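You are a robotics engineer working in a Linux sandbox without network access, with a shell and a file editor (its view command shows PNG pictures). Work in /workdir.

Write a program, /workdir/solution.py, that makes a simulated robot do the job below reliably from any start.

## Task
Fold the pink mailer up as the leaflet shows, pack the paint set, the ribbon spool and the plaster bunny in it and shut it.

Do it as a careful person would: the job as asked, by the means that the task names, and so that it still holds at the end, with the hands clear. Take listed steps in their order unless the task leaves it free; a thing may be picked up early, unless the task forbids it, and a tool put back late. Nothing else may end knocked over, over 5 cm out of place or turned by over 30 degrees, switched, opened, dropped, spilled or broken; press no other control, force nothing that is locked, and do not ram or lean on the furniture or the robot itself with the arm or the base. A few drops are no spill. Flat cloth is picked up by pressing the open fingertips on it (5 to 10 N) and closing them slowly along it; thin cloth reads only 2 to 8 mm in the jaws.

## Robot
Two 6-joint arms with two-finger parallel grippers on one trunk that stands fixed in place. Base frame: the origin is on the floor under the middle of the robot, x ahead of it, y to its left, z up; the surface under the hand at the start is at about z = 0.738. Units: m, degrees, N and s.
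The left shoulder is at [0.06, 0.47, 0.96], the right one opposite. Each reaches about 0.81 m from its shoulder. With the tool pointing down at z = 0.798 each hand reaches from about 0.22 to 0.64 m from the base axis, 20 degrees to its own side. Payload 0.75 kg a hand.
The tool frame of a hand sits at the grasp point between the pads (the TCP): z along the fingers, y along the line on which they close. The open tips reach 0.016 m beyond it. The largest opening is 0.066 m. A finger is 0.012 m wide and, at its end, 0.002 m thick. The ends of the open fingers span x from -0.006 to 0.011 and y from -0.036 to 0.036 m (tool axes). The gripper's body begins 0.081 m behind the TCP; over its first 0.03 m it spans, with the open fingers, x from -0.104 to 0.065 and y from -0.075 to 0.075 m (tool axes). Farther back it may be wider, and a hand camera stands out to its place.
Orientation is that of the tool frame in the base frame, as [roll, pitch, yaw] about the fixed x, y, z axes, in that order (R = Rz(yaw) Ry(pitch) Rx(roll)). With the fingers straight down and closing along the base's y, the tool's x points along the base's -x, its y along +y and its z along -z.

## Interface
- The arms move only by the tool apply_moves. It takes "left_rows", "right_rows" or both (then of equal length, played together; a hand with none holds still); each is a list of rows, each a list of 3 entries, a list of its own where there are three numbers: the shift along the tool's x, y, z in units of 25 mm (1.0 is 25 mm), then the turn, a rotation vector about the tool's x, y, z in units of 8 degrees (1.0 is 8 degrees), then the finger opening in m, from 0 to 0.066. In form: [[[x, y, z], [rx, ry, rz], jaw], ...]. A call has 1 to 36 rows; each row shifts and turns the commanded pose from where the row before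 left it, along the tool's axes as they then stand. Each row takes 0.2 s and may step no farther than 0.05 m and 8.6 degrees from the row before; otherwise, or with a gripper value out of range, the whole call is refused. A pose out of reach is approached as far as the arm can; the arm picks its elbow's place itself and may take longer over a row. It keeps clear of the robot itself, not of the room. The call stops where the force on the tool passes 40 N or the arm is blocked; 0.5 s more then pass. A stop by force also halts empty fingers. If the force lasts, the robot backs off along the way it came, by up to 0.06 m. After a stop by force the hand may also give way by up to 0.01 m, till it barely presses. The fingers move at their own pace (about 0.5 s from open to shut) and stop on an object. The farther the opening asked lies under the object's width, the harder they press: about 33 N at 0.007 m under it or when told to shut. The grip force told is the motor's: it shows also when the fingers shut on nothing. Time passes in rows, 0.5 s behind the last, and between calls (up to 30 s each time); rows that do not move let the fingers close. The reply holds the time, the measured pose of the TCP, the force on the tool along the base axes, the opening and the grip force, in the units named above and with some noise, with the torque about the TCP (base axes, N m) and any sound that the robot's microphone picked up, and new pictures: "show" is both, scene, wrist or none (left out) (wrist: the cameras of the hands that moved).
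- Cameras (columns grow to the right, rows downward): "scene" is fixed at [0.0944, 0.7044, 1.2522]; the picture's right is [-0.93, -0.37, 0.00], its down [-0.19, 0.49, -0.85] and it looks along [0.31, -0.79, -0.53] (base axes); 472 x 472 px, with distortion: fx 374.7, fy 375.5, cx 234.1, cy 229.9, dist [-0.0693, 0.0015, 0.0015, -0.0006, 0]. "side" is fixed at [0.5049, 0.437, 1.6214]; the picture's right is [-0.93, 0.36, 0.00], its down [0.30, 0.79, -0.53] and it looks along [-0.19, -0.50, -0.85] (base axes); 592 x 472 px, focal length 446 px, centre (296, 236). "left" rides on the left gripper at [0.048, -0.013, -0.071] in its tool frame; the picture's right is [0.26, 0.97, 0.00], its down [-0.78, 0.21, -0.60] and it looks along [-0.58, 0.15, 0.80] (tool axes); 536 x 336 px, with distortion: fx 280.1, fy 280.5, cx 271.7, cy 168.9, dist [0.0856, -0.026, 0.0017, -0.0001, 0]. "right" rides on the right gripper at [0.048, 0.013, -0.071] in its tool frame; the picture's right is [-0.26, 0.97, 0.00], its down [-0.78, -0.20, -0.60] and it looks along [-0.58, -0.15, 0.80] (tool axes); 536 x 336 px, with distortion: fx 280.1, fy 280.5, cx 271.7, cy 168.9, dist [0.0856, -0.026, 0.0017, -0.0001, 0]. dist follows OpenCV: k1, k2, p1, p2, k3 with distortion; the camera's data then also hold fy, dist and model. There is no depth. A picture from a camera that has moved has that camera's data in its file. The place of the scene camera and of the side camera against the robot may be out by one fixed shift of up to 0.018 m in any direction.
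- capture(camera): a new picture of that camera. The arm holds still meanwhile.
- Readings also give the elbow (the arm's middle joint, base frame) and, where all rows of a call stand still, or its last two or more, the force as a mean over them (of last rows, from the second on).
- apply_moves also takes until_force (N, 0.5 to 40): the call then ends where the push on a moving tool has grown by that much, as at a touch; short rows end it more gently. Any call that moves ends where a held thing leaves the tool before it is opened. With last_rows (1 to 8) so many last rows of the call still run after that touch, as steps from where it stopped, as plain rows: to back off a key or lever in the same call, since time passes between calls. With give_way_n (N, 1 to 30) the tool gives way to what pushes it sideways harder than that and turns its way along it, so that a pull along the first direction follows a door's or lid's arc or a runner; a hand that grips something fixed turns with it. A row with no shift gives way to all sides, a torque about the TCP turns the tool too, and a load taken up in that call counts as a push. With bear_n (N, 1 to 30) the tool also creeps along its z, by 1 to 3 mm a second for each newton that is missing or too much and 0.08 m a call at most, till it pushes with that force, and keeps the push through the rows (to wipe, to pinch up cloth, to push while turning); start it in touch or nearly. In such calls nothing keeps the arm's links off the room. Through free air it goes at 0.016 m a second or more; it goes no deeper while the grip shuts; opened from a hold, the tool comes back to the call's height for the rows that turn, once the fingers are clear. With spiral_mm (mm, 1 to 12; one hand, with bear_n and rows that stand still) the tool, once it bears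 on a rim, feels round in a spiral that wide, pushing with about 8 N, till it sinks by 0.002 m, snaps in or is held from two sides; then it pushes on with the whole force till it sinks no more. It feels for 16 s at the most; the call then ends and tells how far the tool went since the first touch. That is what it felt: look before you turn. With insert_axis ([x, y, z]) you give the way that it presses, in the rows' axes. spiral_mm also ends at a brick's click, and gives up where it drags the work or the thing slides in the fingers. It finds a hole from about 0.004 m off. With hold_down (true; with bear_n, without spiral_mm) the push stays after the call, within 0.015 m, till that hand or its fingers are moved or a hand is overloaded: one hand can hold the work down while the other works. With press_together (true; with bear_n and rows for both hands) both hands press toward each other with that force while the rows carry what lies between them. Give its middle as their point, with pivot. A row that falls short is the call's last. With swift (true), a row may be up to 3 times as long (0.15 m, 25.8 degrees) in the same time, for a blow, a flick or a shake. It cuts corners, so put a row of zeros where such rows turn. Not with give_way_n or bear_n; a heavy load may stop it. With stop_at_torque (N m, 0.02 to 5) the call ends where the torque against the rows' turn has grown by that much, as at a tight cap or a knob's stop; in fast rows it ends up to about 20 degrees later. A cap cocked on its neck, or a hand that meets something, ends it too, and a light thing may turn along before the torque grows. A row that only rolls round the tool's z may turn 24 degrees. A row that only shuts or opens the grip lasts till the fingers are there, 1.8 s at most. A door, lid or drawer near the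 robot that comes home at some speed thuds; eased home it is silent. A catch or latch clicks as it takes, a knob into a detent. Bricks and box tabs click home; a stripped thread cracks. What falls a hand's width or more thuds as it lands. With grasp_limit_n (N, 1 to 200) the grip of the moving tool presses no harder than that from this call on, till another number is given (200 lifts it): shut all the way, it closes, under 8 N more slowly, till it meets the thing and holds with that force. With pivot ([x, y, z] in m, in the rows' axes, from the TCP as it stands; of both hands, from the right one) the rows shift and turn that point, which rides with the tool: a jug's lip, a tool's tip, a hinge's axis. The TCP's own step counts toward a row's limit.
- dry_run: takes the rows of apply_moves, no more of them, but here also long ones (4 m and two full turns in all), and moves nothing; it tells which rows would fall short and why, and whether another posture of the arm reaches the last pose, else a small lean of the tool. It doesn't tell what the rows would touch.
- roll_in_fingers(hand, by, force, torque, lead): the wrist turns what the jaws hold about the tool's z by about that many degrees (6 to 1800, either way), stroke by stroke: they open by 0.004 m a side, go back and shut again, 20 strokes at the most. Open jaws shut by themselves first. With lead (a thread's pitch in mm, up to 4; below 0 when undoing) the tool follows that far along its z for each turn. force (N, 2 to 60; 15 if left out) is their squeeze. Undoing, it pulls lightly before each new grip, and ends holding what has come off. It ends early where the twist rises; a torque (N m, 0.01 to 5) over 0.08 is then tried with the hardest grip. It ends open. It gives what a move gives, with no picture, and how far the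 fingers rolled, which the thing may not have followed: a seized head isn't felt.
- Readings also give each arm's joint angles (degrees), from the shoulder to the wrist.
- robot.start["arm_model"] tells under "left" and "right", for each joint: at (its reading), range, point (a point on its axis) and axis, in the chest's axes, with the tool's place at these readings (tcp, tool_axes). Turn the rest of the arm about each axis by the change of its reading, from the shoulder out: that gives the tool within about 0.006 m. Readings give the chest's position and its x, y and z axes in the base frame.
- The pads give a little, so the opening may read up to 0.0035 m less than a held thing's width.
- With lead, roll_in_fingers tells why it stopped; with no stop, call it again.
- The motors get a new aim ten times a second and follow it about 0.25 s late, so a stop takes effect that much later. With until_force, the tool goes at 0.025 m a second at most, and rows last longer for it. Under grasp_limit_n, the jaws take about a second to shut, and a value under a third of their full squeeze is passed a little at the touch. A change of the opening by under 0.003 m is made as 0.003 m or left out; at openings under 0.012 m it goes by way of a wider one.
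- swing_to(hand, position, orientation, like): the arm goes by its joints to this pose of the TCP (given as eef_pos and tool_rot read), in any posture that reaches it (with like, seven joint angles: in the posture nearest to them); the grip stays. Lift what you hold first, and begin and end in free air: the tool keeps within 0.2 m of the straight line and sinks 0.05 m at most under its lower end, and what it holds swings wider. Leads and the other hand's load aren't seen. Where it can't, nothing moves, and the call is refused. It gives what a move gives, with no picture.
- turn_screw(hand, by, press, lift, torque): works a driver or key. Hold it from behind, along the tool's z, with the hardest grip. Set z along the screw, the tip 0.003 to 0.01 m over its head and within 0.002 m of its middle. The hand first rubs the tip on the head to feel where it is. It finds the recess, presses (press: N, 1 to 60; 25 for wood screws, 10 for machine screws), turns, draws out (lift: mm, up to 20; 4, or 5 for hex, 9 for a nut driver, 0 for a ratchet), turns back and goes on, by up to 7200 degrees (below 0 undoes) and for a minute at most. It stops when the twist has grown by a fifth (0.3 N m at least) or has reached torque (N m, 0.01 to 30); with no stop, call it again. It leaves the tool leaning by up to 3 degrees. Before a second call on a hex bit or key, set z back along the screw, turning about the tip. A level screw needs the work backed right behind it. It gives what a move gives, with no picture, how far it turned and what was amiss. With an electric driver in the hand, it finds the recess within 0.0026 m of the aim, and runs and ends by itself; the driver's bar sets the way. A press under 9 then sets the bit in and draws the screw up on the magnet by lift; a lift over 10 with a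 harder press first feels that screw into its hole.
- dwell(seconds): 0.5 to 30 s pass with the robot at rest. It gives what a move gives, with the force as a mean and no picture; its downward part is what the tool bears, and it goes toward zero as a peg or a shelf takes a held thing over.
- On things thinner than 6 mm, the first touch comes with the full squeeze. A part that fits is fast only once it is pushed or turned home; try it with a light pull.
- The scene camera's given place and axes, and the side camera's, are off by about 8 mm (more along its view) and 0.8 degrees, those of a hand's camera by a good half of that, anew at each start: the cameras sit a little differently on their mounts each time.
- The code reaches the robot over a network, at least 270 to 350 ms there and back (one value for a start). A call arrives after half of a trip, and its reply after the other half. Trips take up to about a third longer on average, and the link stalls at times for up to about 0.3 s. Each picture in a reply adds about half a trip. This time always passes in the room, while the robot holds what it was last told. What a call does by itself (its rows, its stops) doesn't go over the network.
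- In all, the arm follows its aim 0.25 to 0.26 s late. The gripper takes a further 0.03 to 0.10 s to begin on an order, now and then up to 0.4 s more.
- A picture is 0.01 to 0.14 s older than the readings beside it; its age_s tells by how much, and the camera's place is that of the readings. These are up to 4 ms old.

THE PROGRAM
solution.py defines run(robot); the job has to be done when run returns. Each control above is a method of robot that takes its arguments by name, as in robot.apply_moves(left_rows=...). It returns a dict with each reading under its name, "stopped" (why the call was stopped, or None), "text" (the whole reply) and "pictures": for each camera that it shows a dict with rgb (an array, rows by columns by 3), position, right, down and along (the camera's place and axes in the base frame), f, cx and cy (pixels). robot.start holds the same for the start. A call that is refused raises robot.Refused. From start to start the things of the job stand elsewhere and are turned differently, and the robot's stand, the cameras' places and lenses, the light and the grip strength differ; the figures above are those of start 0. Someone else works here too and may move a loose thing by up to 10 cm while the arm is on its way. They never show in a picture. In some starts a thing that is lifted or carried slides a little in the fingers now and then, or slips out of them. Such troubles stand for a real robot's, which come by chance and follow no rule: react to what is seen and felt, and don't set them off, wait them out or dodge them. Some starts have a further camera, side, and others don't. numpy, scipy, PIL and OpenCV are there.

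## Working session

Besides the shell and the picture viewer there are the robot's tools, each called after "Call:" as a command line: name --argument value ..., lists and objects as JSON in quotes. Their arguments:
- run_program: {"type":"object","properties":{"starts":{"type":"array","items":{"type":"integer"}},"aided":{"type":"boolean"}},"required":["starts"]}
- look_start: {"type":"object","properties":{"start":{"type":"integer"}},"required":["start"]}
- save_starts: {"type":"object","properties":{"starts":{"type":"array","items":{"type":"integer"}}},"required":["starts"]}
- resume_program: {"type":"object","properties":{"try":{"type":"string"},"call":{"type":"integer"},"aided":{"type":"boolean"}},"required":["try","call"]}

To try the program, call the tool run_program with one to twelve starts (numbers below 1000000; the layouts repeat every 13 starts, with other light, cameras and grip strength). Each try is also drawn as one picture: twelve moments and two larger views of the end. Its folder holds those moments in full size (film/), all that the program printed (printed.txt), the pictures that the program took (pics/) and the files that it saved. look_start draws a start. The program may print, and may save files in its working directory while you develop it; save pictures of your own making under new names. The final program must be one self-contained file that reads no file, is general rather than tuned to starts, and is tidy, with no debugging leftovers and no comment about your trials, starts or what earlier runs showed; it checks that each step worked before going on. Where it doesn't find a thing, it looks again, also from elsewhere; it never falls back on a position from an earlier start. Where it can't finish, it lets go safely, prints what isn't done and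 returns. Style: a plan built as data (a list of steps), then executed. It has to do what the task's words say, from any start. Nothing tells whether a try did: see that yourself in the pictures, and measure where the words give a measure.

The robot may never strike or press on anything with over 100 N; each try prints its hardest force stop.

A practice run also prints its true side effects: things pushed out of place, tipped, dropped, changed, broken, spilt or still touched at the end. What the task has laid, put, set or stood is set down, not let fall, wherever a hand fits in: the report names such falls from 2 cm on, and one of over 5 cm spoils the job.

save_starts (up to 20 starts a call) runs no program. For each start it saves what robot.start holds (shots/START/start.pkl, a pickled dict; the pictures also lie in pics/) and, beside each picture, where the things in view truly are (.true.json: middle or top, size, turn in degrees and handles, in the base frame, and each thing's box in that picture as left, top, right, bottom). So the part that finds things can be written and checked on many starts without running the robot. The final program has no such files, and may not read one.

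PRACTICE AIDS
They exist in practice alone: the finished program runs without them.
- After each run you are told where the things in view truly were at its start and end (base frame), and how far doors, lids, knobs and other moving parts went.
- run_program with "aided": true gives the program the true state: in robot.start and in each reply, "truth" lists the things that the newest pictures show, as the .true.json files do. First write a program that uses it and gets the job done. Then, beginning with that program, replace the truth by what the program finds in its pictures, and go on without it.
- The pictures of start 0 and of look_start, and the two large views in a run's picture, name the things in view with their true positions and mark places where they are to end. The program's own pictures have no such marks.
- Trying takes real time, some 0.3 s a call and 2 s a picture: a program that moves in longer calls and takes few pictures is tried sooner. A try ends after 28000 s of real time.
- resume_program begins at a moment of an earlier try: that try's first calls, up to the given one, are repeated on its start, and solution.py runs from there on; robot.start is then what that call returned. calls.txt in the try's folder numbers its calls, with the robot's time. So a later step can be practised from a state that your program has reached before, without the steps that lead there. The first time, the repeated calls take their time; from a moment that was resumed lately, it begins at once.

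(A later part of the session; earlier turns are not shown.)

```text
truly, parts that move: pink mailer back wall turns from 90 (shut) to 0 (open) degrees: -0 at the start, -0 to 150.6 on the way, 91.1 at the end; pink mailer left back ear turns from 90 (shut) to 0 (open) degrees: 0 at the start, -45.1 to 150.5 on the way, 89.5 at the end; pink mailer left outer wall turns from 90 (shut) to 0 (open) degrees: -0 at the start, -3.7 to 90.4 on the way, 89.6 at the end; pink mailer lid turns from 90 (shut) to 0 (open) degrees: -0 at the start, -94.8 to 91.2 on the way, 91.2 at the end; pink mailer left lid wing turns from 90 (shut) to 0 (open) degrees: 0 at the start, -5.3 to 149.3 on the way, 89.2 at the end; pink mailer left wall top turns from 90 (shut) to 0 (open) degrees: 0 at the start, 0 to 89.8 on the way, 88.9 at the end; pink mailer right back ear turns from 90 (shut) to 0 (open) degrees: 0 at the start, -42.7 to 147 on the way, 89.5 at the end; pink mailer front wall turns from 90 (shut) to 0 (open) degrees: 0 at the start, 0 to 147.3 on the way, 89.3 at the end
The mailer is folded, packed and shut.

start 43: the program ran to its end; ended at 1737 s after 884 calls; force stops 0; side effects: none; picture: runs/071_start43/film.png
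truly, at the start (base frame, m): pink mailer middle [0.327, 0.054, 0.74], turned -63.0 degrees; paint set middle [0.439, -0.34, 0.755], turned -162.0 degrees; pink mailer inside top [0.331, 0.056, 0.742], turned -63.0 degrees; ribbon spool middle [0.421, -0.273, 0.754], turned -165.0 degrees; plaster bunny middle [0.46, -0.417, 0.773], turned -75.0 degrees; pink mailer right outer wall middle [0.386, -0.06, 0.74], turned to -0.0 degrees (shut 90.0, open 0.0); pink mailer back wall middle [0.411, 0.097, 0.74], turned to -0.0 degrees (shut 90.0, open 0.0); pink mailer front wall middle [0.244, 0.011, 0.74], turned to 0.0 degrees (shut 90.0, open 0.0); pink mailer right back ear middle [0.462, -0.007, 0.74], turned to 0.0 degrees (shut 90.0, open 0.0); pink mailer right front ear middle [0.299, -0.092, 0.74], turned to -0.0 degrees (shut 90.0, open 0.0); pink mailer right wall top middle [0.403, -0.094, 0.74], turned to 0.0 degrees (shut 90.0, open 0.0); pink mailer left outer wall middle [0.269, 0.168, 0.74], turned to -0.0 degrees (shut 90.0, open 0.0); pink mailer right inner wall middle [0.42, -0.127, 0.74], turned to 0.0 degrees (shut 90.0, open 0.0); packing tray middle [0.441, -0.345, 0.745], turned -165.0 degrees; pink mailer left back ear middle [0.356, 0.199, 0.74], turned to 0.0 degrees (shut 90.0, open 0.0); pink mailer left front ear middle [0.192, 0.115, 0.74], turned to -0.0 degrees (shut 90.0, open 0.0)
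truly, at the end (base frame, m): pink mailer left wall top middle [0.355, 0.145, 0.81], turned to 88.4 degrees (shut 90.0, open 0.0); pink mailer left outer wall middle [0.355, 0.148, 0.775], turned to 89.6 degrees (shut 90.0, open 0.0); pink mailer left lid wing middle [0.358, 0.138, 0.781], turned to 89.2 degrees (shut 90.0, open 0.0); pink mailer left inner wall middle [0.356, 0.141, 0.776], turned to 91.0 degrees (shut 90.0, open 0.0); packing tray middle [0.441, -0.345, 0.745], turned -165.0 degrees; pink mailer lid middle [0.374, 0.057, 0.807], turned to 91.3 degrees (shut 90.0, open 0.0); pink mailer back wall middle [0.431, 0.069, 0.775], turned to 90.9 degrees (shut 90.0, open 0.0); pink mailer right wall top middle [0.392, -0.032, 0.81], turned to 87.0 degrees (shut 90.0, open 0.0); pink mailer tuck flap middle [0.318, 0.045, 0.774], turned to 88.3 degrees (shut 90.0, open 0.0); pink mailer front wall middle [0.315, 0.045, 0.775], turned to 89.3 degrees (shut 90.0, open 0.0); pink mailer right outer wall middle [0.392, -0.035, 0.775], turned to 89.6 degrees (shut 90.0, open 0.0); pink mailer right lid wing middle [0.391, -0.024, 0.781], turned to 89.2 degrees (shut 90.0, open 0.0); pink mailer right inner wall middle [0.391, -0.028, 0.776], turned to 92.4 degrees (shut 90.0, open 0.0)
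truly, parts that move: pink mailer right outer wall turns from 90 (shut) to 0 (open) degrees: -0 at the start, -1.2 to 90.4 on the way, 89.6 at the end; pink mailer back wall turns from 90 (shut) to 0 (open) degrees: -0 at the start, -0.2 to 152.7 on the way, 90.9 at the end; pink mailer front wall turns from 90 (shut) to 0 (open) degrees: 0 at the start, 0 to 148.1 on the way, 89.3 at the end; pink mailer right back ear turns from 90 (shut) to 0 (open) degrees: 0 at the start, -48.9 to 148.7 on the way, 89.5 at the end; pink mailer right front ear turns from 90 (shut) to 0 (open) degrees: -0 at the start, -32.3 to 146.5 on the way, 89.5 at the end; pink mailer right wall top turns from 90 (shut) to 0 (open) degrees: 0 at the start, -0.7 to 88.3 on the way, 87 at the end; pink mailer left outer wall turns from 90 (shut) to 0 (open) degrees: -0 at the start, -2 to 90.4 on the way, 89.6 at the end; pink mailer right inner wall turns from 90 (shut) to 0 (open) degrees: 0 at the start, 0 to 124.7 on the way, 92.4 at the end
The mailer is folded, packed and shut.

start 44: the program ran to its end; ended at 1864 s after 912 calls; force stops 0; side effects: none; picture: runs/071_start44/film.png
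truly, at the start (base frame, m): pink mailer middle [0.294, 0.076, 0.74], turned -78.0 degrees; paint set middle [0.53, -0.299, 0.754], turned -15.0 degrees; pink mailer inside top [0.298, 0.077, 0.741], turned -78.0 degrees; ribbon spool middle [0.508, -0.365, 0.753], turned -18.0 degrees; plaster bunny middle [0.555, -0.223, 0.773], turned 72.0 degrees; pink mailer right back ear middle [0.408, -0.018, 0.74], turned to 0.0 degrees (shut 90.0, open 0.0); pink mailer back wall middle [0.385, 0.096, 0.74], turned to -0.0 degrees (shut 90.0, open 0.0); pink mailer right outer wall middle [0.321, -0.049, 0.74], turned to -0.0 degrees (shut 90.0, open 0.0); pink mailer right wall top middle [0.329, -0.086, 0.74], turned to 0.0 degrees (shut 90.0, open 0.0); packing tray middle [0.532, -0.294, 0.744], turned -18.0 degrees; pink mailer right lid wing middle [0.498, 0.01, 0.74], turned to 0.0 degrees (shut 90.0, open 0.0); pink mailer lid middle [0.475, 0.115, 0.74], turned to -0.0 degrees (shut 90.0, open 0.0); pink mailer right front ear middle [0.228, -0.058, 0.74], turned to -0.0 degrees (shut 90.0, open 0.0); pink mailer right inner wall middle [0.337, -0.123, 0.74], turned to 0.0 degrees (shut 90.0, open 0.0); pink mailer front wall middle [0.203, 0.056, 0.74], turned to 0.0 degrees (shut 90.0, open 0.0); pink mailer left back ear middle [0.359, 0.209, 0.74], turned to 0.0 degrees (shut 90.0, open 0.0)
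truly, at the end (base frame, m): pink mailer left wall top middle [0.354, 0.154, 0.809], turned to 88.1 degrees (shut 90.0, open 0.0); pink mailer left lid wing middle [0.357, 0.146, 0.781], turned to 89.2 degrees (shut 90.0, open 0.0); pink mailer left outer wall middle [0.354, 0.157, 0.775], turned to 89.6 degrees (shut 90.0, open 0.0); pink mailer left inner wall middle [0.355, 0.15, 0.775], turned to 91.3 degrees (shut 90.0, open 0.0); pink mailer lid middle [0.376, 0.066, 0.807], turned to 91.2 degrees (shut 90.0, open 0.0); packing tray middle [0.532, -0.294, 0.744], turned -18.0 degrees; pink mailer back wall middle [0.432, 0.08, 0.775], turned to 91.1 degrees (shut 90.0, open 0.0); pink mailer right wall top middle [0.397, -0.022, 0.809], turned to 84.6 degrees (shut 90.0, open 0.0); pink mailer tuck flap middle [0.321, 0.053, 0.773], turned to 88.4 degrees (shut 90.0, open 0.0); pink mailer front wall middle [0.318, 0.052, 0.774], turned to 89.3 degrees (shut 90.0, open 0.0); pink mailer right outer wall middle [0.397, -0.025, 0.775], turned to 89.6 degrees (shut 90.0, open 0.0); pink mailer right lid wing middle [0.396, -0.014, 0.781], turned to 89.2 degrees (shut 90.0, open 0.0); pink mailer right inner wall middle [0.396, -0.018, 0.776], turned to 94.8 degrees (shut 90.0, open 0.0)
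truly, parts that move: pink mailer right back ear turns from 90 (shut) to 0 (open) degrees: 0 at the start, -50.6 to 145.5 on the way, 89.5 at the end; pink mailer back wall turns from 90 (shut) to 0 (open) degrees: -0 at the start, -0.5 to 153.2 on the way, 91.1 at the end; pink mailer right outer wall turns from 90 (shut) to 0 (open) degrees: -0 at the start, -3.8 to 90.4 on the way, 89.6 at the end; pink mailer right wall top turns from 90 (shut) to 0 (open) degrees: 0 at the start, 0 to 85.9 on the way, 84.6 at the end; pink mailer right lid wing turns from 90 (shut) to 0 (open) degrees: 0 at the start, 0 to 152.8 on the way, 89.2 at the end; pink mailer lid turns from 90 (shut) to 0 (open) degrees: -0 at the start, -98.6 to 91.2 on the way, 91.2 at the end; pink mailer right front ear turns from 90 (shut) to 0 (open) degrees: -0 at the start, -30.7 to 144.8 on the way, 89.5 at the end; pink mailer right inner wall turns from 90 (shut) to 0 (open) degrees: 0 at the start, 0 to 124.6 on the way, 94.8 at the end
The mailer is folded, packed and shut.

start 58: the program ran to its end; ended at 1889 s after 937 calls; force stops 0; side effects: none; picture: runs/071_start58/film.png
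truly, at the start (base frame, m): pink mailer middle [0.3, 0.119, 0.739], turned -64.0 degrees; paint set middle [0.623, -0.117, 0.753], turned -123.0 degrees; pink mailer inside top [0.304, 0.121, 0.74], turned -64.0 degrees; ribbon spool middle [0.567, -0.076, 0.752], turned -126.0 degrees; plaster bunny middle [0.688, -0.164, 0.772], turned -36.0 degrees; pink mailer right inner wall middle [0.389, -0.064, 0.739], turned to 0.0 degrees (shut 90.0, open 0.0); pink mailer front wall middle [0.216, 0.078, 0.739], turned to 0.0 degrees (shut 90.0, open 0.0); pink mailer right wall top middle [0.373, -0.03, 0.739], turned to 0.0 degrees (shut 90.0, open 0.0); pink mailer right front ear middle [0.268, -0.026, 0.739], turned to -0.0 degrees (shut 90.0, open 0.0); pink mailer right outer wall middle [0.356, 0.004, 0.739], turned to -0.0 degrees (shut 90.0, open 0.0); pink mailer back wall middle [0.384, 0.16, 0.739], turned to -0.0 degrees (shut 90.0, open 0.0); pink mailer left front ear middle [0.166, 0.183, 0.739], turned to -0.0 degrees (shut 90.0, open 0.0); pink mailer left outer wall middle [0.244, 0.234, 0.739], turned to -0.0 degrees (shut 90.0, open 0.0); pink mailer right back ear middle [0.434, 0.055, 0.739], turned to 0.0 degrees (shut 90.0, open 0.0); pink mailer left wall top middle [0.227, 0.268, 0.739], turned to 0.0 degrees (shut 90.0, open 0.0); pink mailer left back ear middle [0.332, 0.264, 0.739], turned to 0.0 degrees (shut 90.0, open 0.0)
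truly, at the end (base frame, m): pink mailer left wall top middle [0.355, 0.155, 0.808], turned to 86.0 degrees (shut 90.0, open 0.0); pink mailer left lid wing middle [0.358, 0.147, 0.78], turned to 89.2 degrees (shut 90.0, open 0.0); pink mailer left outer wall middle [0.354, 0.158, 0.773], turned to 89.6 degrees (shut 90.0, open 0.0); pink mailer left inner wall middle [0.356, 0.151, 0.774], turned to 93.3 degrees (shut 90.0, open 0.0); pink mailer lid middle [0.375, 0.067, 0.805], turned to 91.2 degrees (shut 90.0, open 0.0); pink mailer back wall middle [0.432, 0.08, 0.773], turned to 91.1 degrees (shut 90.0, open 0.0); pink mailer right wall top middle [0.395, -0.021, 0.808], turned to 85.5 degrees (shut 90.0, open 0.0); pink mailer tuck flap middle [0.32, 0.054, 0.772], turned to 88.4 degrees (shut 90.0, open 0.0); pink mailer front wall middle [0.317, 0.054, 0.773], turned to 89.3 degrees (shut 90.0, open 0.0); pink mailer right outer wall middle [0.396, -0.024, 0.773], turned to 89.6 degrees (shut 90.0, open 0.0); pink mailer right lid wing middle [0.394, -0.013, 0.78], turned to 89.2 degrees (shut 90.0, open 0.0); pink mailer right inner wall middle [0.394, -0.017, 0.774], turned to 93.9 degrees (shut 90.0, open 0.0); leaflet middle [0.654, 0.398, 0.87], turned -54.0 degrees; packing tray middle [0.627, -0.12, 0.743], turned -126.0 degrees
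truly, parts that move: pink mailer right inner wall turns from 90 (shut) to 0 (open) degrees: 0 at the start, 0 to 124.5 on the way, 93.9 at the end; pink mailer front wall turns from 90 (shut) to 0 (open) degrees: 0 at the start, 0 to 147.5 on the way, 89.3 at the end; pink mailer right wall top turns from 90 (shut) to 0 (open) degrees: 0 at the start, -0.4 to 86.8 on the way, 85.5 at the end; pink mailer right front ear turns from 90 (shut) to 0 (open) degrees: -0 at the start, -29.6 to 147.9 on the way, 89.5 at the end; pink mailer right outer wall turns from 90 (shut) to 0 (open) degrees: -0 at the start, -2.3 to 90.4 on the way, 89.6 at the end; pink mailer back wall turns from 90 (shut) to 0 (open) degrees: -0 at the start, -0.3 to 151.6 on the way, 91.1 at the end; pink mailer left front ear turns from 90 (shut) to 0 (open) degrees: -0 at the start, -48.3 to 147.2 on the way, 89.5 at the end; pink mailer left outer wall turns from 90 (shut) to 0 (open) degrees: -0 at the start, -5.2 to 90.4 on the way, 89.6 at the end
The mailer is folded, packed and shut.

start 46: the program ran to its end; ended at 1737 s after 887 calls; force stops 0; side effects: none; picture: runs/071_start46/film.png
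truly, at the start (base frame, m): pink mailer middle [0.316, -0.009, 0.747], turned -98.0 degrees; paint set middle [0.526, -0.303, 0.762], turned 132.0 degrees; pink mailer inside top [0.32, -0.009, 0.749], turned -98.0 degrees; ribbon spool middle [0.58, -0.259, 0.761], turned 129.0 degrees; plaster bunny middle [0.463, -0.353, 0.78], turned -141.0 degrees; pink mailer back wall middle [0.408, -0.022, 0.747], turned to -0.0 degrees (shut 90.0, open 0.0); pink mailer right back ear middle [0.39, -0.137, 0.747], turned to 0.0 degrees (shut 90.0, open 0.0); pink mailer left back ear middle [0.423, 0.093, 0.747], turned to 0.0 degrees (shut 90.0, open 0.0); pink mailer front wall middle [0.223, 0.005, 0.747], turned to -0.0 degrees (shut 90.0, open 0.0); pink mailer right outer wall middle [0.297, -0.135, 0.747], turned to -0.0 degrees (shut 90.0, open 0.0); pink mailer left outer wall middle [0.334, 0.118, 0.747], turned to -0.0 degrees (shut 90.0, open 0.0); pink mailer lid middle [0.499, -0.035, 0.747], turned to -0.0 degrees (shut 90.0, open 0.0); pink mailer right wall top middle [0.292, -0.173, 0.747], turned to 0.0 degrees (shut 90.0, open 0.0); pink mailer left wall top middle [0.339, 0.155, 0.747], turned to 0.0 degrees (shut 90.0, open 0.0); pink mailer right front ear middle [0.208, -0.111, 0.747], turned to -0.0 degrees (shut 90.0, open 0.0); pink mailer left front ear middle [0.241, 0.12, 0.747], turned to -0.0 degrees (shut 90.0, open 0.0)
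truly, at the end (base frame, m): pink mailer left wall top middle [0.366, 0.152, 0.816], turned to 90.4 degrees (shut 90.0, open 0.0); pink mailer left outer wall middle [0.365, 0.155, 0.782], turned to 89.6 degrees (shut 90.0, open 0.0); pink mailer left lid wing middle [0.369, 0.145, 0.788], turned to 89.2 degrees (shut 90.0, open 0.0); pink mailer left inner wall middle [0.367, 0.148, 0.782], turned to 89.0 degrees (shut 90.0, open 0.0); pink mailer lid middle [0.385, 0.064, 0.814], turned to 91.2 degrees (shut 90.0, open 0.0); packing tray middle [0.522, -0.306, 0.752], turned 129.0 degrees; pink mailer back wall middle [0.442, 0.076, 0.782], turned to 91.1 degrees (shut 90.0, open 0.0); pink mailer right wall top middle [0.404, -0.024, 0.817], turned to 85.0 degrees (shut 90.0, open 0.0); pink mailer tuck flap middle [0.33, 0.052, 0.781], turned to 88.4 degrees (shut 90.0, open 0.0); pink mailer front wall middle [0.327, 0.051, 0.782], turned to 89.3 degrees (shut 90.0, open 0.0); pink mailer right outer wall middle [0.404, -0.028, 0.782], turned to 89.6 degrees (shut 90.0, open 0.0); pink mailer right inner wall middle [0.403, -0.021, 0.783], turned to 94.4 degrees (shut 90.0, open 0.0); pink mailer right lid wing middle [0.403, -0.017, 0.788], turned to 89.2 degrees (shut 90.0, open 0.0)
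truly, parts that move: pink mailer back wall turns from 90 (shut) to 0 (open) degrees: -0 at the start, -0.5 to 152.3 on the way, 91.1 at the end; pink mailer right back ear turns from 90 (shut) to 0 (open) degrees: 0 at the start, -48.2 to 145.2 on the way, 89.5 at the end; pink mailer left back ear turns from 90 (shut) to 0 (open) degrees: 0 at the start, -49.4 to 151.5 on the way, 89.5 at the end; pink mailer front wall turns from 90 (shut) to 0 (open) degrees: -0 at the start, -0 to 148.8 on the way, 89.3 at the end; pink mailer right outer wall turns from 90 (shut) to 0 (open) degrees: -0 at the start, -3.5 to 90.4 on the way, 89.6 at the end; pink mailer left outer wall turns from 90 (shut) to 0 (open) degrees: -0 at the start, -1.9 to 90.4 on the way, 89.6 at the end; pink mailer lid turns from 90 (shut) to 0 (open) degrees: -0 at the start, -96.7 to 91.2 on the way, 91.2 at the end; pink mailer right wall top turns from 90 (shut) to 0 (open) degrees: 0 at the start, 0 to 86.4 on the way, 85 at the end
The mailer is folded, packed and shut.

start 47: the program ran to its end; ended at 1823 s after 897 calls; force stops 0; side effects: none; picture: runs/071_start47/film.png
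truly, at the start (base frame, m): pink mailer middle [0.32, 0.016, 0.748], turned -110.0 degrees; paint set middle [0.51, -0.332, 0.762], turned 47.0 degrees; pink mailer inside top [0.324, 0.014, 0.749], turned -110.0 degrees; ribbon spool middle [0.558, -0.382, 0.761], turned 44.0 degrees; plaster bunny middle [0.455, -0.273, 0.781], turned 134.0 degrees; pink mailer front wall middle [0.233, 0.048, 0.748], turned to 0.0 degrees (shut 90.0, open 0.0); packing tray middle [0.507, -0.328, 0.752], turned 44.0 degrees; pink mailer left front ear middle [0.274, 0.157, 0.748], turned to -0.0 degrees (shut 90.0, open 0.0); pink mailer back wall middle [0.408, -0.017, 0.748], turned to -0.0 degrees (shut 90.0, open 0.0); pink mailer left outer wall middle [0.365, 0.136, 0.748], turned to -0.0 degrees (shut 90.0, open 0.0); pink mailer right front ear middle [0.194, -0.062, 0.748], turned to -0.0 degrees (shut 90.0, open 0.0); pink mailer right outer wall middle [0.276, -0.105, 0.748], turned to -0.0 degrees (shut 90.0, open 0.0); pink mailer left wall top middle [0.378, 0.171, 0.748], turned to 0.0 degrees (shut 90.0, open 0.0); pink mailer left back ear middle [0.447, 0.093, 0.748], turned to 0.0 degrees (shut 90.0, open 0.0); pink mailer right wall top middle [0.263, -0.14, 0.748], turned to 0.0 degrees (shut 90.0, open 0.0); pink mailer right back ear middle [0.367, -0.125, 0.748], turned to 0.0 degrees (shut 90.0, open 0.0)
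truly, at the end (base frame, m): pink mailer left wall top middle [0.364, 0.15, 0.817], turned to 87.0 degrees (shut 90.0, open 0.0); pink mailer left outer wall middle [0.364, 0.153, 0.783], turned to 89.6 degrees (shut 90.0, open 0.0); pink mailer left lid wing middle [0.367, 0.142, 0.789], turned to 89.2 degrees (shut 90.0, open 0.0); pink mailer left inner wall middle [0.365, 0.146, 0.783], turned to 92.4 degrees (shut 90.0, open 0.0); pink mailer lid middle [0.381, 0.061, 0.814], turned to 91.2 degrees (shut 90.0, open 0.0); packing tray middle [0.507, -0.328, 0.752], turned 44.0 degrees; pink mailer back wall middle [0.438, 0.072, 0.782], turned to 91.1 degrees (shut 90.0, open 0.0); pink mailer right wall top middle [0.398, -0.028, 0.817], turned to 85.7 degrees (shut 90.0, open 0.0); pink mailer tuck flap middle [0.325, 0.051, 0.781], turned to 88.4 degrees (shut 90.0, open 0.0); pink mailer front wall middle [0.322, 0.05, 0.782], turned to 89.3 degrees (shut 90.0, open 0.0); pink mailer right outer wall middle [0.398, -0.031, 0.783], turned to 89.6 degrees (shut 90.0, open 0.0); pink mailer right lid wing middle [0.397, -0.02, 0.789], turned to 89.2 degrees (shut 90.0, open 0.0); pink mailer right inner wall middle [0.397, -0.024, 0.783], turned to 93.7 degrees (shut 90.0, open 0.0); leaflet middle [0.764, 0.165, 0.879], turned -92.0 degrees
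truly, parts that move: pink mailer front wall turns from 90 (shut) to 0 (open) degrees: 0 at the start, 0 to 147.6 on the way, 89.3 at the end; pink mailer left front ear turns from 90 (shut) to 0 (open) degrees: -0 at the start, -48.7 to 149.2 on the way, 89.5 at the end; pink mailer back wall turns from 90 (shut) to 0 (open) degrees: -0 at the start, -0.3 to 152 on the way, 91.1 at the end; pink mailer left outer wall turns from 90 (shut) to 0 (open) degrees: -0 at the start, -4 to 90.4 on the way, 89.6 at the end; pink mailer right front ear turns from 90 (shut) to 0 (open) degrees: -0 at the start, -29.8 to 147.9 on the way, 89.5 at the end; pink mailer right outer wall turns from 90 (shut) to 0 (open) degrees: -0 at the start, -1.5 to 90.4 on the way, 89.6 at the end; pink mailer left wall top turns from 90 (shut) to 0 (open) degrees: 0 at the start, -0.1 to 88.3 on the way, 87 at the end; pink mailer left back ear turns from 90 (shut) to 0 (open) degrees: 0 at the start, -49.1 to 150.4 on the way, 89.5 at the end
The mailer is folded, packed and shut.

start 48: the program ran to its end; ended at 1784 s after 878 calls; force stops 0; side effects: none; picture: runs/071_start48/film.png
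truly, at the start (base frame, m): pink mailer middle [0.335, -0.019, 0.742], turned -77.0 degrees; paint set middle [0.558, -0.388, 0.757], turned -171.0 degrees; pink mailer inside top [0.339, -0.019, 0.744], turned -77.0 degrees; ribbon spool middle [0.55, -0.319, 0.756], turned -174.0 degrees; plaster bunny middle [0.566, -0.468, 0.776], turned -84.0 degrees; pink mailer back wall middle [0.426, 0.001, 0.742], turned to -0.0 degrees (shut 90.0, open 0.0); pink mailer front wall middle [0.244, -0.04, 0.742], turned to 0.0 degrees (shut 90.0, open 0.0); pink mailer left outer wall middle [0.307, 0.106, 0.742], turned to -0.0 degrees (shut 90.0, open 0.0); pink mailer right outer wall middle [0.363, -0.144, 0.742], turned to -0.0 degrees (shut 90.0, open 0.0); pink mailer left back ear middle [0.4, 0.114, 0.742], turned to 0.0 degrees (shut 90.0, open 0.0); pink mailer right back ear middle [0.45, -0.113, 0.742], turned to 0.0 degrees (shut 90.0, open 0.0); pink mailer left front ear middle [0.22, 0.074, 0.742], turned to -0.0 degrees (shut 90.0, open 0.0); pink mailer right front ear middle [0.27, -0.153, 0.742], turned to -0.0 degrees (shut 90.0, open 0.0); pink mailer left wall top middle [0.299, 0.142, 0.742], turned to 0.0 degrees (shut 90.0, open 0.0); pink mailer lid middle [0.516, 0.021, 0.742], turned to -0.0 degrees (shut 90.0, open 0.0); pink mailer right wall top middle [0.371, -0.181, 0.742], turned to 0.0 degrees (shut 90.0, open 0.0)
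truly, at the end (base frame, m): pink mailer left wall top middle [0.345, 0.147, 0.812], turned to 87.5 degrees (shut 90.0, open 0.0); pink mailer left lid wing middle [0.348, 0.14, 0.783], turned to 89.2 degrees (shut 90.0, open 0.0); pink mailer left outer wall middle [0.344, 0.15, 0.777], turned to 89.6 degrees (shut 90.0, open 0.0); pink mailer left inner wall middle [0.346, 0.143, 0.778], turned to 91.9 degrees (shut 90.0, open 0.0); pink mailer lid middle [0.371, 0.061, 0.809], turned to 91.2 degrees (shut 90.0, open 0.0); pink mailer back wall middle [0.427, 0.077, 0.777], turned to 91.1 degrees (shut 90.0, open 0.0); pink mailer right wall top middle [0.397, -0.026, 0.812], turned to 87.2 degrees (shut 90.0, open 0.0); packing tray middle [0.558, -0.393, 0.747], turned -174.0 degrees; pink mailer tuck flap middle [0.317, 0.045, 0.776], turned to 88.4 degrees (shut 90.0, open 0.0); pink mailer front wall middle [0.314, 0.044, 0.777], turned to 89.2 degrees (shut 90.0, open 0.0); pink mailer right outer wall middle [0.397, -0.029, 0.777], turned to 89.6 degrees (shut 90.0, open 0.0); pink mailer right lid wing middle [0.395, -0.018, 0.783], turned to 89.2 degrees (shut 90.0, open 0.0); pink mailer right inner wall middle [0.395, -0.022, 0.778], turned to 92.2 degrees (shut 90.0, open 0.0)
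truly, parts that move: pink mailer back wall turns from 90 (shut) to 0 (open) degrees: -0 at the start, -0.1 to 152.8 on the way, 91.1 at the end; pink mailer front wall turns from 90 (shut) to 0 (open) degrees: 0 at the start, 0 to 146.9 on the way, 89.2 at the end; pink mailer left outer wall turns from 90 (shut) to 0 (open) degrees: -0 at the start, -5.1 to 90.4 on the way, 89.6 at the end; pink mailer right outer wall turns from 90 (shut) to 0 (open) degrees: -0 at the start, -4 to 90.4 on the way, 89.6 at the end; pink mailer left back ear turns from 90 (shut) to 0 (open) degrees: 0 at the start, -49.9 to 149.3 on the way, 89.5 at the end; pink mailer right back ear turns from 90 (shut) to 0 (open) degrees: 0 at the start, -49.2 to 146.2 on the way, 89.5 at the end; pink mailer left front ear turns from 90 (shut) to 0 (open) degrees: -0 at the start, -49.2 to 151 on the way, 89.5 at the end; pink mailer right front ear turns from 90 (shut) to 0 (open) degrees: -0 at the start, -27.9 to 147 on the way, 89.5 at the end
The mailer is folded, packed and shut.

start 49: the program ran to its end; ended at 1772 s after 894 calls; force stops 0; side effects: none; picture: runs/071_start49/film.png
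truly, at the start (base frame, m): pink mailer middle [0.318, -0.011, 0.742], turned -118.0 degrees; paint set middle [0.467, -0.315, 0.757], turned -106.0 degrees; pink mailer inside top [0.322, -0.013, 0.744], turned -118.0 degrees; ribbon spool middle [0.401, -0.293, 0.756], turned -109.0 degrees; plaster bunny middle [0.543, -0.341, 0.775], turned -19.0 degrees; pink mailer left outer wall middle [0.379, 0.101, 0.742], turned to -0.0 degrees (shut 90.0, open 0.0); pink mailer back wall middle [0.401, -0.056, 0.742], turned to -0.0 degrees (shut 90.0, open 0.0); pink mailer left back ear middle [0.455, 0.047, 0.742], turned to 0.0 degrees (shut 90.0, open 0.0); pink mailer front wall middle [0.236, 0.033, 0.742], turned to 0.0 degrees (shut 90.0, open 0.0); pink mailer left wall top middle [0.397, 0.135, 0.742], turned to 0.0 degrees (shut 90.0, open 0.0); pink mailer left front ear middle [0.293, 0.135, 0.742], turned to -0.0 degrees (shut 90.0, open 0.0); packing tray middle [0.472, -0.317, 0.747], turned -109.0 degrees; pink mailer left inner wall middle [0.415, 0.167, 0.742], turned to 0.0 degrees (shut 90.0, open 0.0); pink mailer right outer wall middle [0.257, -0.124, 0.742], turned to -0.0 degrees (shut 90.0, open 0.0); pink mailer lid middle [0.481, -0.1, 0.742], turned to -0.0 degrees (shut 90.0, open 0.0); pink mailer right back ear middle [0.344, -0.157, 0.742], turned to 0.0 degrees (shut 90.0, open 0.0)
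truly, at the end (base frame, m): pink mailer left wall top middle [0.361, 0.154, 0.811], turned to 87.4 degrees (shut 90.0, open 0.0); pink mailer left outer wall middle [0.361, 0.158, 0.777], turned to 89.6 degrees (shut 90.0, open 0.0); pink mailer left lid wing middle [0.364, 0.147, 0.783], turned to 89.2 degrees (shut 90.0, open 0.0); pink mailer left inner wall middle [0.362, 0.151, 0.778], turned to 92.0 degrees (shut 90.0, open 0.0); packing tray middle [0.472, -0.317, 0.747], turned -109.0 degrees; pink mailer lid middle [0.381, 0.066, 0.809], turned to 91.2 degrees (shut 90.0, open 0.0); pink mailer back wall middle [0.438, 0.079, 0.777], turned to 91.1 degrees (shut 90.0, open 0.0); pink mailer right wall top middle [0.4, -0.022, 0.811], turned to 86.3 degrees (shut 90.0, open 0.0); pink mailer tuck flap middle [0.326, 0.054, 0.776], turned to 88.4 degrees (shut 90.0, open 0.0); pink mailer front wall middle [0.323, 0.054, 0.776], turned to 89.3 degrees (shut 90.0, open 0.0); pink mailer right outer wall middle [0.401, -0.025, 0.777], turned to 89.6 degrees (shut 90.0, open 0.0); pink mailer right lid wing middle [0.4, -0.014, 0.783], turned to 89.2 degrees (shut 90.0, open 0.0); pink mailer right inner wall middle [0.399, -0.018, 0.778], turned to 93.1 degrees (shut 90.0, open 0.0)
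truly, parts that move: pink mailer left outer wall turns from 90 (shut) to 0 (open) degrees: -0 at the start, -4.1 to 90.4 on the way, 89.6 at the end; pink mailer back wall turns from 90 (shut) to 0 (open) degrees: -0 at the start, -0.3 to 152.1 on the way, 91.1 at the end; pink mailer left back ear turns from 90 (shut) to 0 (open) degrees: 0 at the start, -47.9 to 150.3 on the way, 89.5 at the end; pink mailer front wall turns from 90 (shut) to 0 (open) degrees: 0 at the start, 0 to 149.3 on the way, 89.3 at the end; pink mailer left wall top turns from 90 (shut) to 0 (open) degrees: 0 at the start, -0.1 to 88.6 on the way, 87.4 at the end; pink mailer left front ear turns from 90 (shut) to 0 (open) degrees: -0 at the start, -47.8 to 149 on the way, 89.5 at the end; pink mailer left inner wall turns from 90 (shut) to 0 (open) degrees: 0 at the start, -0.1 to 135.6 on the way, 92 at the end; pink mailer right outer wall turns from 90 (shut) to 0 (open) degrees: -0 at the start, -2.6 to 90.4 on the way, 89.6 at the end
The mailer is folded, packed and shut.

start 50: the program ran to its end; ended at 1771 s after 905 calls; force stops 0; side effects: none; picture: runs/071_start50/film.png
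truly, at the start (base frame, m): pink mailer middle [0.323, 0.019, 0.744], turned -57.0 degrees; paint set middle [0.435, -0.343, 0.758], turned 61.0 degrees; pink mailer inside top [0.326, 0.021, 0.745], turned -57.0 degrees; ribbon spool middle [0.494, -0.381, 0.757], turned 58.0 degrees; plaster bunny middle [0.368, -0.3, 0.777], turned 148.0 degrees; pink mailer back wall middle [0.401, 0.07, 0.744], turned to -0.0 degrees (shut 90.0, open 0.0); pink mailer front wall middle [0.245, -0.032, 0.744], turned to 0.0 degrees (shut 90.0, open 0.0); pink mailer right outer wall middle [0.393, -0.088, 0.744], turned to -0.0 degrees (shut 90.0, open 0.0); pink mailer right back ear middle [0.464, -0.028, 0.744], turned to 0.0 degrees (shut 90.0, open 0.0); pink mailer left outer wall middle [0.253, 0.126, 0.744], turned to -0.0 degrees (shut 90.0, open 0.0); pink mailer left back ear middle [0.336, 0.167, 0.744], turned to 0.0 degrees (shut 90.0, open 0.0); pink mailer lid middle [0.478, 0.121, 0.744], turned to -0.0 degrees (shut 90.0, open 0.0); pink mailer right wall top middle [0.414, -0.12, 0.744], turned to 0.0 degrees (shut 90.0, open 0.0); pink mailer right front ear middle [0.309, -0.129, 0.744], turned to -0.0 degrees (shut 90.0, open 0.0); pink mailer left front ear middle [0.182, 0.066, 0.744], turned to -0.0 degrees (shut 90.0, open 0.0); pink mailer left wall top middle [0.232, 0.158, 0.744], turned to 0.0 degrees (shut 90.0, open 0.0)
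truly, at the end (base frame, m): pink mailer left wall top middle [0.365, 0.146, 0.813], turned to 88.4 degrees (shut 90.0, open 0.0); pink mailer left outer wall middle [0.364, 0.149, 0.779], turned to 89.6 degrees (shut 90.0, open 0.0); pink mailer left lid wing middle [0.368, 0.139, 0.785], turned to 89.2 degrees (shut 90.0, open 0.0); pink mailer left inner wall middle [0.366, 0.142, 0.779], turned to 91.0 degrees (shut 90.0, open 0.0); packing tray middle [0.431, -0.341, 0.748], turned 58.0 degrees; pink mailer lid middle [0.383, 0.058, 0.811], turned to 91.2 degrees (shut 90.0, open 0.0); pink mailer right wall top middle [0.4, -0.031, 0.813], turned to 86.6 degrees (shut 90.0, open 0.0); pink mailer back wall middle [0.44, 0.069, 0.779], turned to 91.1 degrees (shut 90.0, open 0.0); pink mailer tuck flap middle [0.327, 0.047, 0.777], turned to 88.4 degrees (shut 90.0, open 0.0); pink mailer front wall middle [0.324, 0.046, 0.778], turned to 89.3 degrees (shut 90.0, open 0.0); pink mailer right outer wall middle [0.401, -0.034, 0.779], turned to 89.6 degrees (shut 90.0, open 0.0); pink mailer right lid wing middle [0.399, -0.023, 0.785], turned to 89.2 degrees (shut 90.0, open 0.0); pink mailer right inner wall middle [0.399, -0.027, 0.779], turned to 92.8 degrees (shut 90.0, open 0.0)
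truly, parts that move: pink mailer back wall turns from 90 (shut) to 0 (open) degrees: -0 at the start, -0.3 to 152.5 on the way, 91.1 at the end; pink mailer front wall turns from 90 (shut) to 0 (open) degrees: 0 at the start, 0 to 147.6 on the way, 89.3 at the end; pink mailer right outer wall turns from 90 (shut) to 0 (open) degrees: -0 at the start, -4.2 to 90.4 on the way, 89.6 at the end; pink mailer right back ear turns from 90 (shut) to 0 (open) degrees: 0 at the start, -48.3 to 149.4 on the way, 89.5 at the end; pink mailer left outer wall turns from 90 (shut) to 0 (open) degrees: -0 at the start, -2.5 to 90.4 on the way, 89.6 at the end; pink mailer left back ear turns from 90 (shut) to 0 (open) degrees: 0 at the start, -49.1 to 149.4 on the way, 89.5 at the end; pink mailer lid turns from 90 (shut) to 0 (open) degrees: -0 at the start, -98.3 to 91.2 on the way, 91.2 at the end; pink mailer right wall top turns from 90 (shut) to 0 (open) degrees: 0 at the start, 0 to 87 on the way, 86.6 at the end
The mailer is folded, packed and shut.

start 51: the program ran to its end; ended at 1820 s after 903 calls; force stops 0; side effects: none; picture: runs/071_start51/film.png
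truly, at the start (base frame, m): pink mailer middle [0.322, -0.001, 0.751], turned -113.0 degrees; paint set middle [0.421, -0.297, 0.765], turned -74.0 degrees; pink mailer inside top [0.325, -0.002, 0.752], turned -113.0 degrees; ribbon spool middle [0.353, -0.313, 0.764], turned -77.0 degrees; plaster bunny middle [0.499, -0.28, 0.784], turned 13.0 degrees; pink mailer front wall middle [0.236, 0.035, 0.751], turned to 0.0 degrees (shut 90.0, open 0.0); pink mailer right outer wall middle [0.272, -0.119, 0.751], turned to -0.0 degrees (shut 90.0, open 0.0); pink mailer right front ear middle [0.192, -0.072, 0.751], turned to -0.0 degrees (shut 90.0, open 0.0); pink mailer back wall middle [0.408, -0.037, 0.751], turned to -0.0 degrees (shut 90.0, open 0.0); pink mailer right wall top middle [0.258, -0.154, 0.751], turned to 0.0 degrees (shut 90.0, open 0.0); pink mailer right back ear middle [0.362, -0.144, 0.751], turned to 0.0 degrees (shut 90.0, open 0.0); pink mailer left outer wall middle [0.371, 0.117, 0.751], turned to -0.0 degrees (shut 90.0, open 0.0); pink mailer left front ear middle [0.282, 0.142, 0.751], turned to -0.0 degrees (shut 90.0, open 0.0); pink mailer right inner wall middle [0.243, -0.188, 0.751], turned to 0.0 degrees (shut 90.0, open 0.0); pink mailer left back ear middle [0.452, 0.071, 0.751], turned to 0.0 degrees (shut 90.0, open 0.0); pink mailer left wall top middle [0.386, 0.152, 0.751], turned to 0.0 degrees (shut 90.0, open 0.0)
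truly, at the end (base frame, m): pink mailer left wall top middle [0.362, 0.144, 0.82], turned to 88.0 degrees (shut 90.0, open 0.0); pink mailer left outer wall middle [0.361, 0.148, 0.786], turned to 89.6 degrees (shut 90.0, open 0.0); pink mailer left lid wing middle [0.365, 0.137, 0.792], turned to 89.2 degrees (shut 90.0, open 0.0); pink mailer left inner wall middle [0.363, 0.141, 0.786], turned to 91.4 degrees (shut 90.0, open 0.0); packing tray middle [0.426, -0.296, 0.755], turned -77.0 degrees; pink mailer lid middle [0.378, 0.056, 0.818], turned to 91.2 degrees (shut 90.0, open 0.0); pink mailer back wall middle [0.436, 0.066, 0.786], turned to 91.1 degrees (shut 90.0, open 0.0); pink mailer right wall top middle [0.394, -0.033, 0.82], turned to 86.1 degrees (shut 90.0, open 0.0); pink mailer tuck flap middle [0.323, 0.046, 0.784], turned to 88.4 degrees (shut 90.0, open 0.0); pink mailer front wall middle [0.32, 0.045, 0.785], turned to 89.3 degrees (shut 90.0, open 0.0); pink mailer right outer wall middle [0.395, -0.036, 0.786], turned to 89.6 degrees (shut 90.0, open 0.0); pink mailer right lid wing middle [0.394, -0.025, 0.792], turned to 89.2 degrees (shut 90.0, open 0.0); pink mailer right inner wall middle [0.394, -0.029, 0.787], turned to 93.3 degrees (shut 90.0, open 0.0)
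truly, parts that move: pink mailer front wall turns from 90 (shut) to 0 (open) degrees: 0 at the start, 0 to 147.5 on the way, 89.3 at the end; pink mailer right outer wall turns from 90 (shut) to 0 (open) degrees: -0 at the start, -4.8 to 90.4 on the way, 89.6 at the end; pink mailer right front ear turns from 90 (shut) to 0 (open) degrees: -0 at the start, -29.4 to 147.7 on the way, 89.5 at the end; pink mailer back wall turns from 90 (shut) to 0 (open) degrees: -0 at the start, -0.1 to 151.5 on the way, 91.1 at the end; pink mailer right wall top turns from 90 (shut) to 0 (open) degrees: 0 at the start, 0 to 87.5 on the way, 86.1 at the end; pink mailer right back ear turns from 90 (shut) to 0 (open) degrees: 0 at the start, -46 to 142.1 on the way, 89.5 at the end; pink mailer left outer wall turns from 90 (shut) to 0 (open) degrees: -0 at the start, -2.9 to 90.4 on the way, 89.6 at the end; pink mailer left front ear turns from 90 (shut) to 0 (open) degrees: -0 at the start, -48.7 to 147.5 on the way, 89.5 at the end
The mailer is folded, packed and shut.
```

```bash
cd /workdir && ls -d runs/071* && ls runs/071*40*/ && ls runs/071*40*/pics | tail -40 && cat tmp/mont.py && md5sum solution.py && cat src/[1-9]* | md5sum
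```

```text
runs/071_start40
runs/071_start41
runs/071_start42
runs/071_start43
runs/071_start44
runs/071_start46
runs/071_start47
runs/071_start48
runs/071_start49
runs/071_start50
runs/071_start51
runs/071_start58
calls.txt
film
film.png
pics
printed.txt
solution.py
930_scene.json
930_scene.png
931_side.json
931_side.png
932_left.json
932_left.png
933_right.json
933_right.png
935_scene.json
935_scene.png
936_side.json
936_side.png
937_left.json
937_left.png
938_right.json
938_right.png
948_scene.json
948_scene.png
949_side.json
949_side.png
950_left.json
950_left.png
951_right.json
951_right.png
953_scene.json
953_scene.png
954_side.json
954_side.png
955_left.json
955_left.png
956_right.json
956_right.png
972_scene.json
972_scene.png
973_side.json
973_side.png
974_left.json
974_left.png
975_right.json
975_right.png
import sys
from PIL import Image, ImageDraw
def mont(files,out,cols=4,scale=1.0,labels=None):
    ims=[Image.open(f).convert('RGB') if isinstance(f,str) else Image.fromarray(f) for f in files]
    w=int(max(i.width for i in ims)*scale);h=int(max(i.height for i in ims)*scale)
    rows=(len(ims)+cols-1)//cols
    M=Image.new('RGB',(w*cols,h*rows))
    for k,i in enumerate(ims):
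        i=i.resize((int(i.width*scale),int(i.height*scale)),Image.LANCZOS)
        d=ImageDraw.Draw(i); d.text((3,3),labels[k] if labels else (files[k].split('/')[-1] if isinstance(files[k],str) else str(k)),fill=(0,255,0))
        M.paste(i,((k%cols)*w,(k//cols)*h))
    M.save(out)
if __name__=='__main__':
    mont(sys.argv[4:],sys.argv[1],int(sys.argv[2]),float(sys.argv[3]))
e95e78e7c5eef477260a91ffb45a93e8  solution.py
e95e78e7c5eef477260a91ffb45a93e8  -
```

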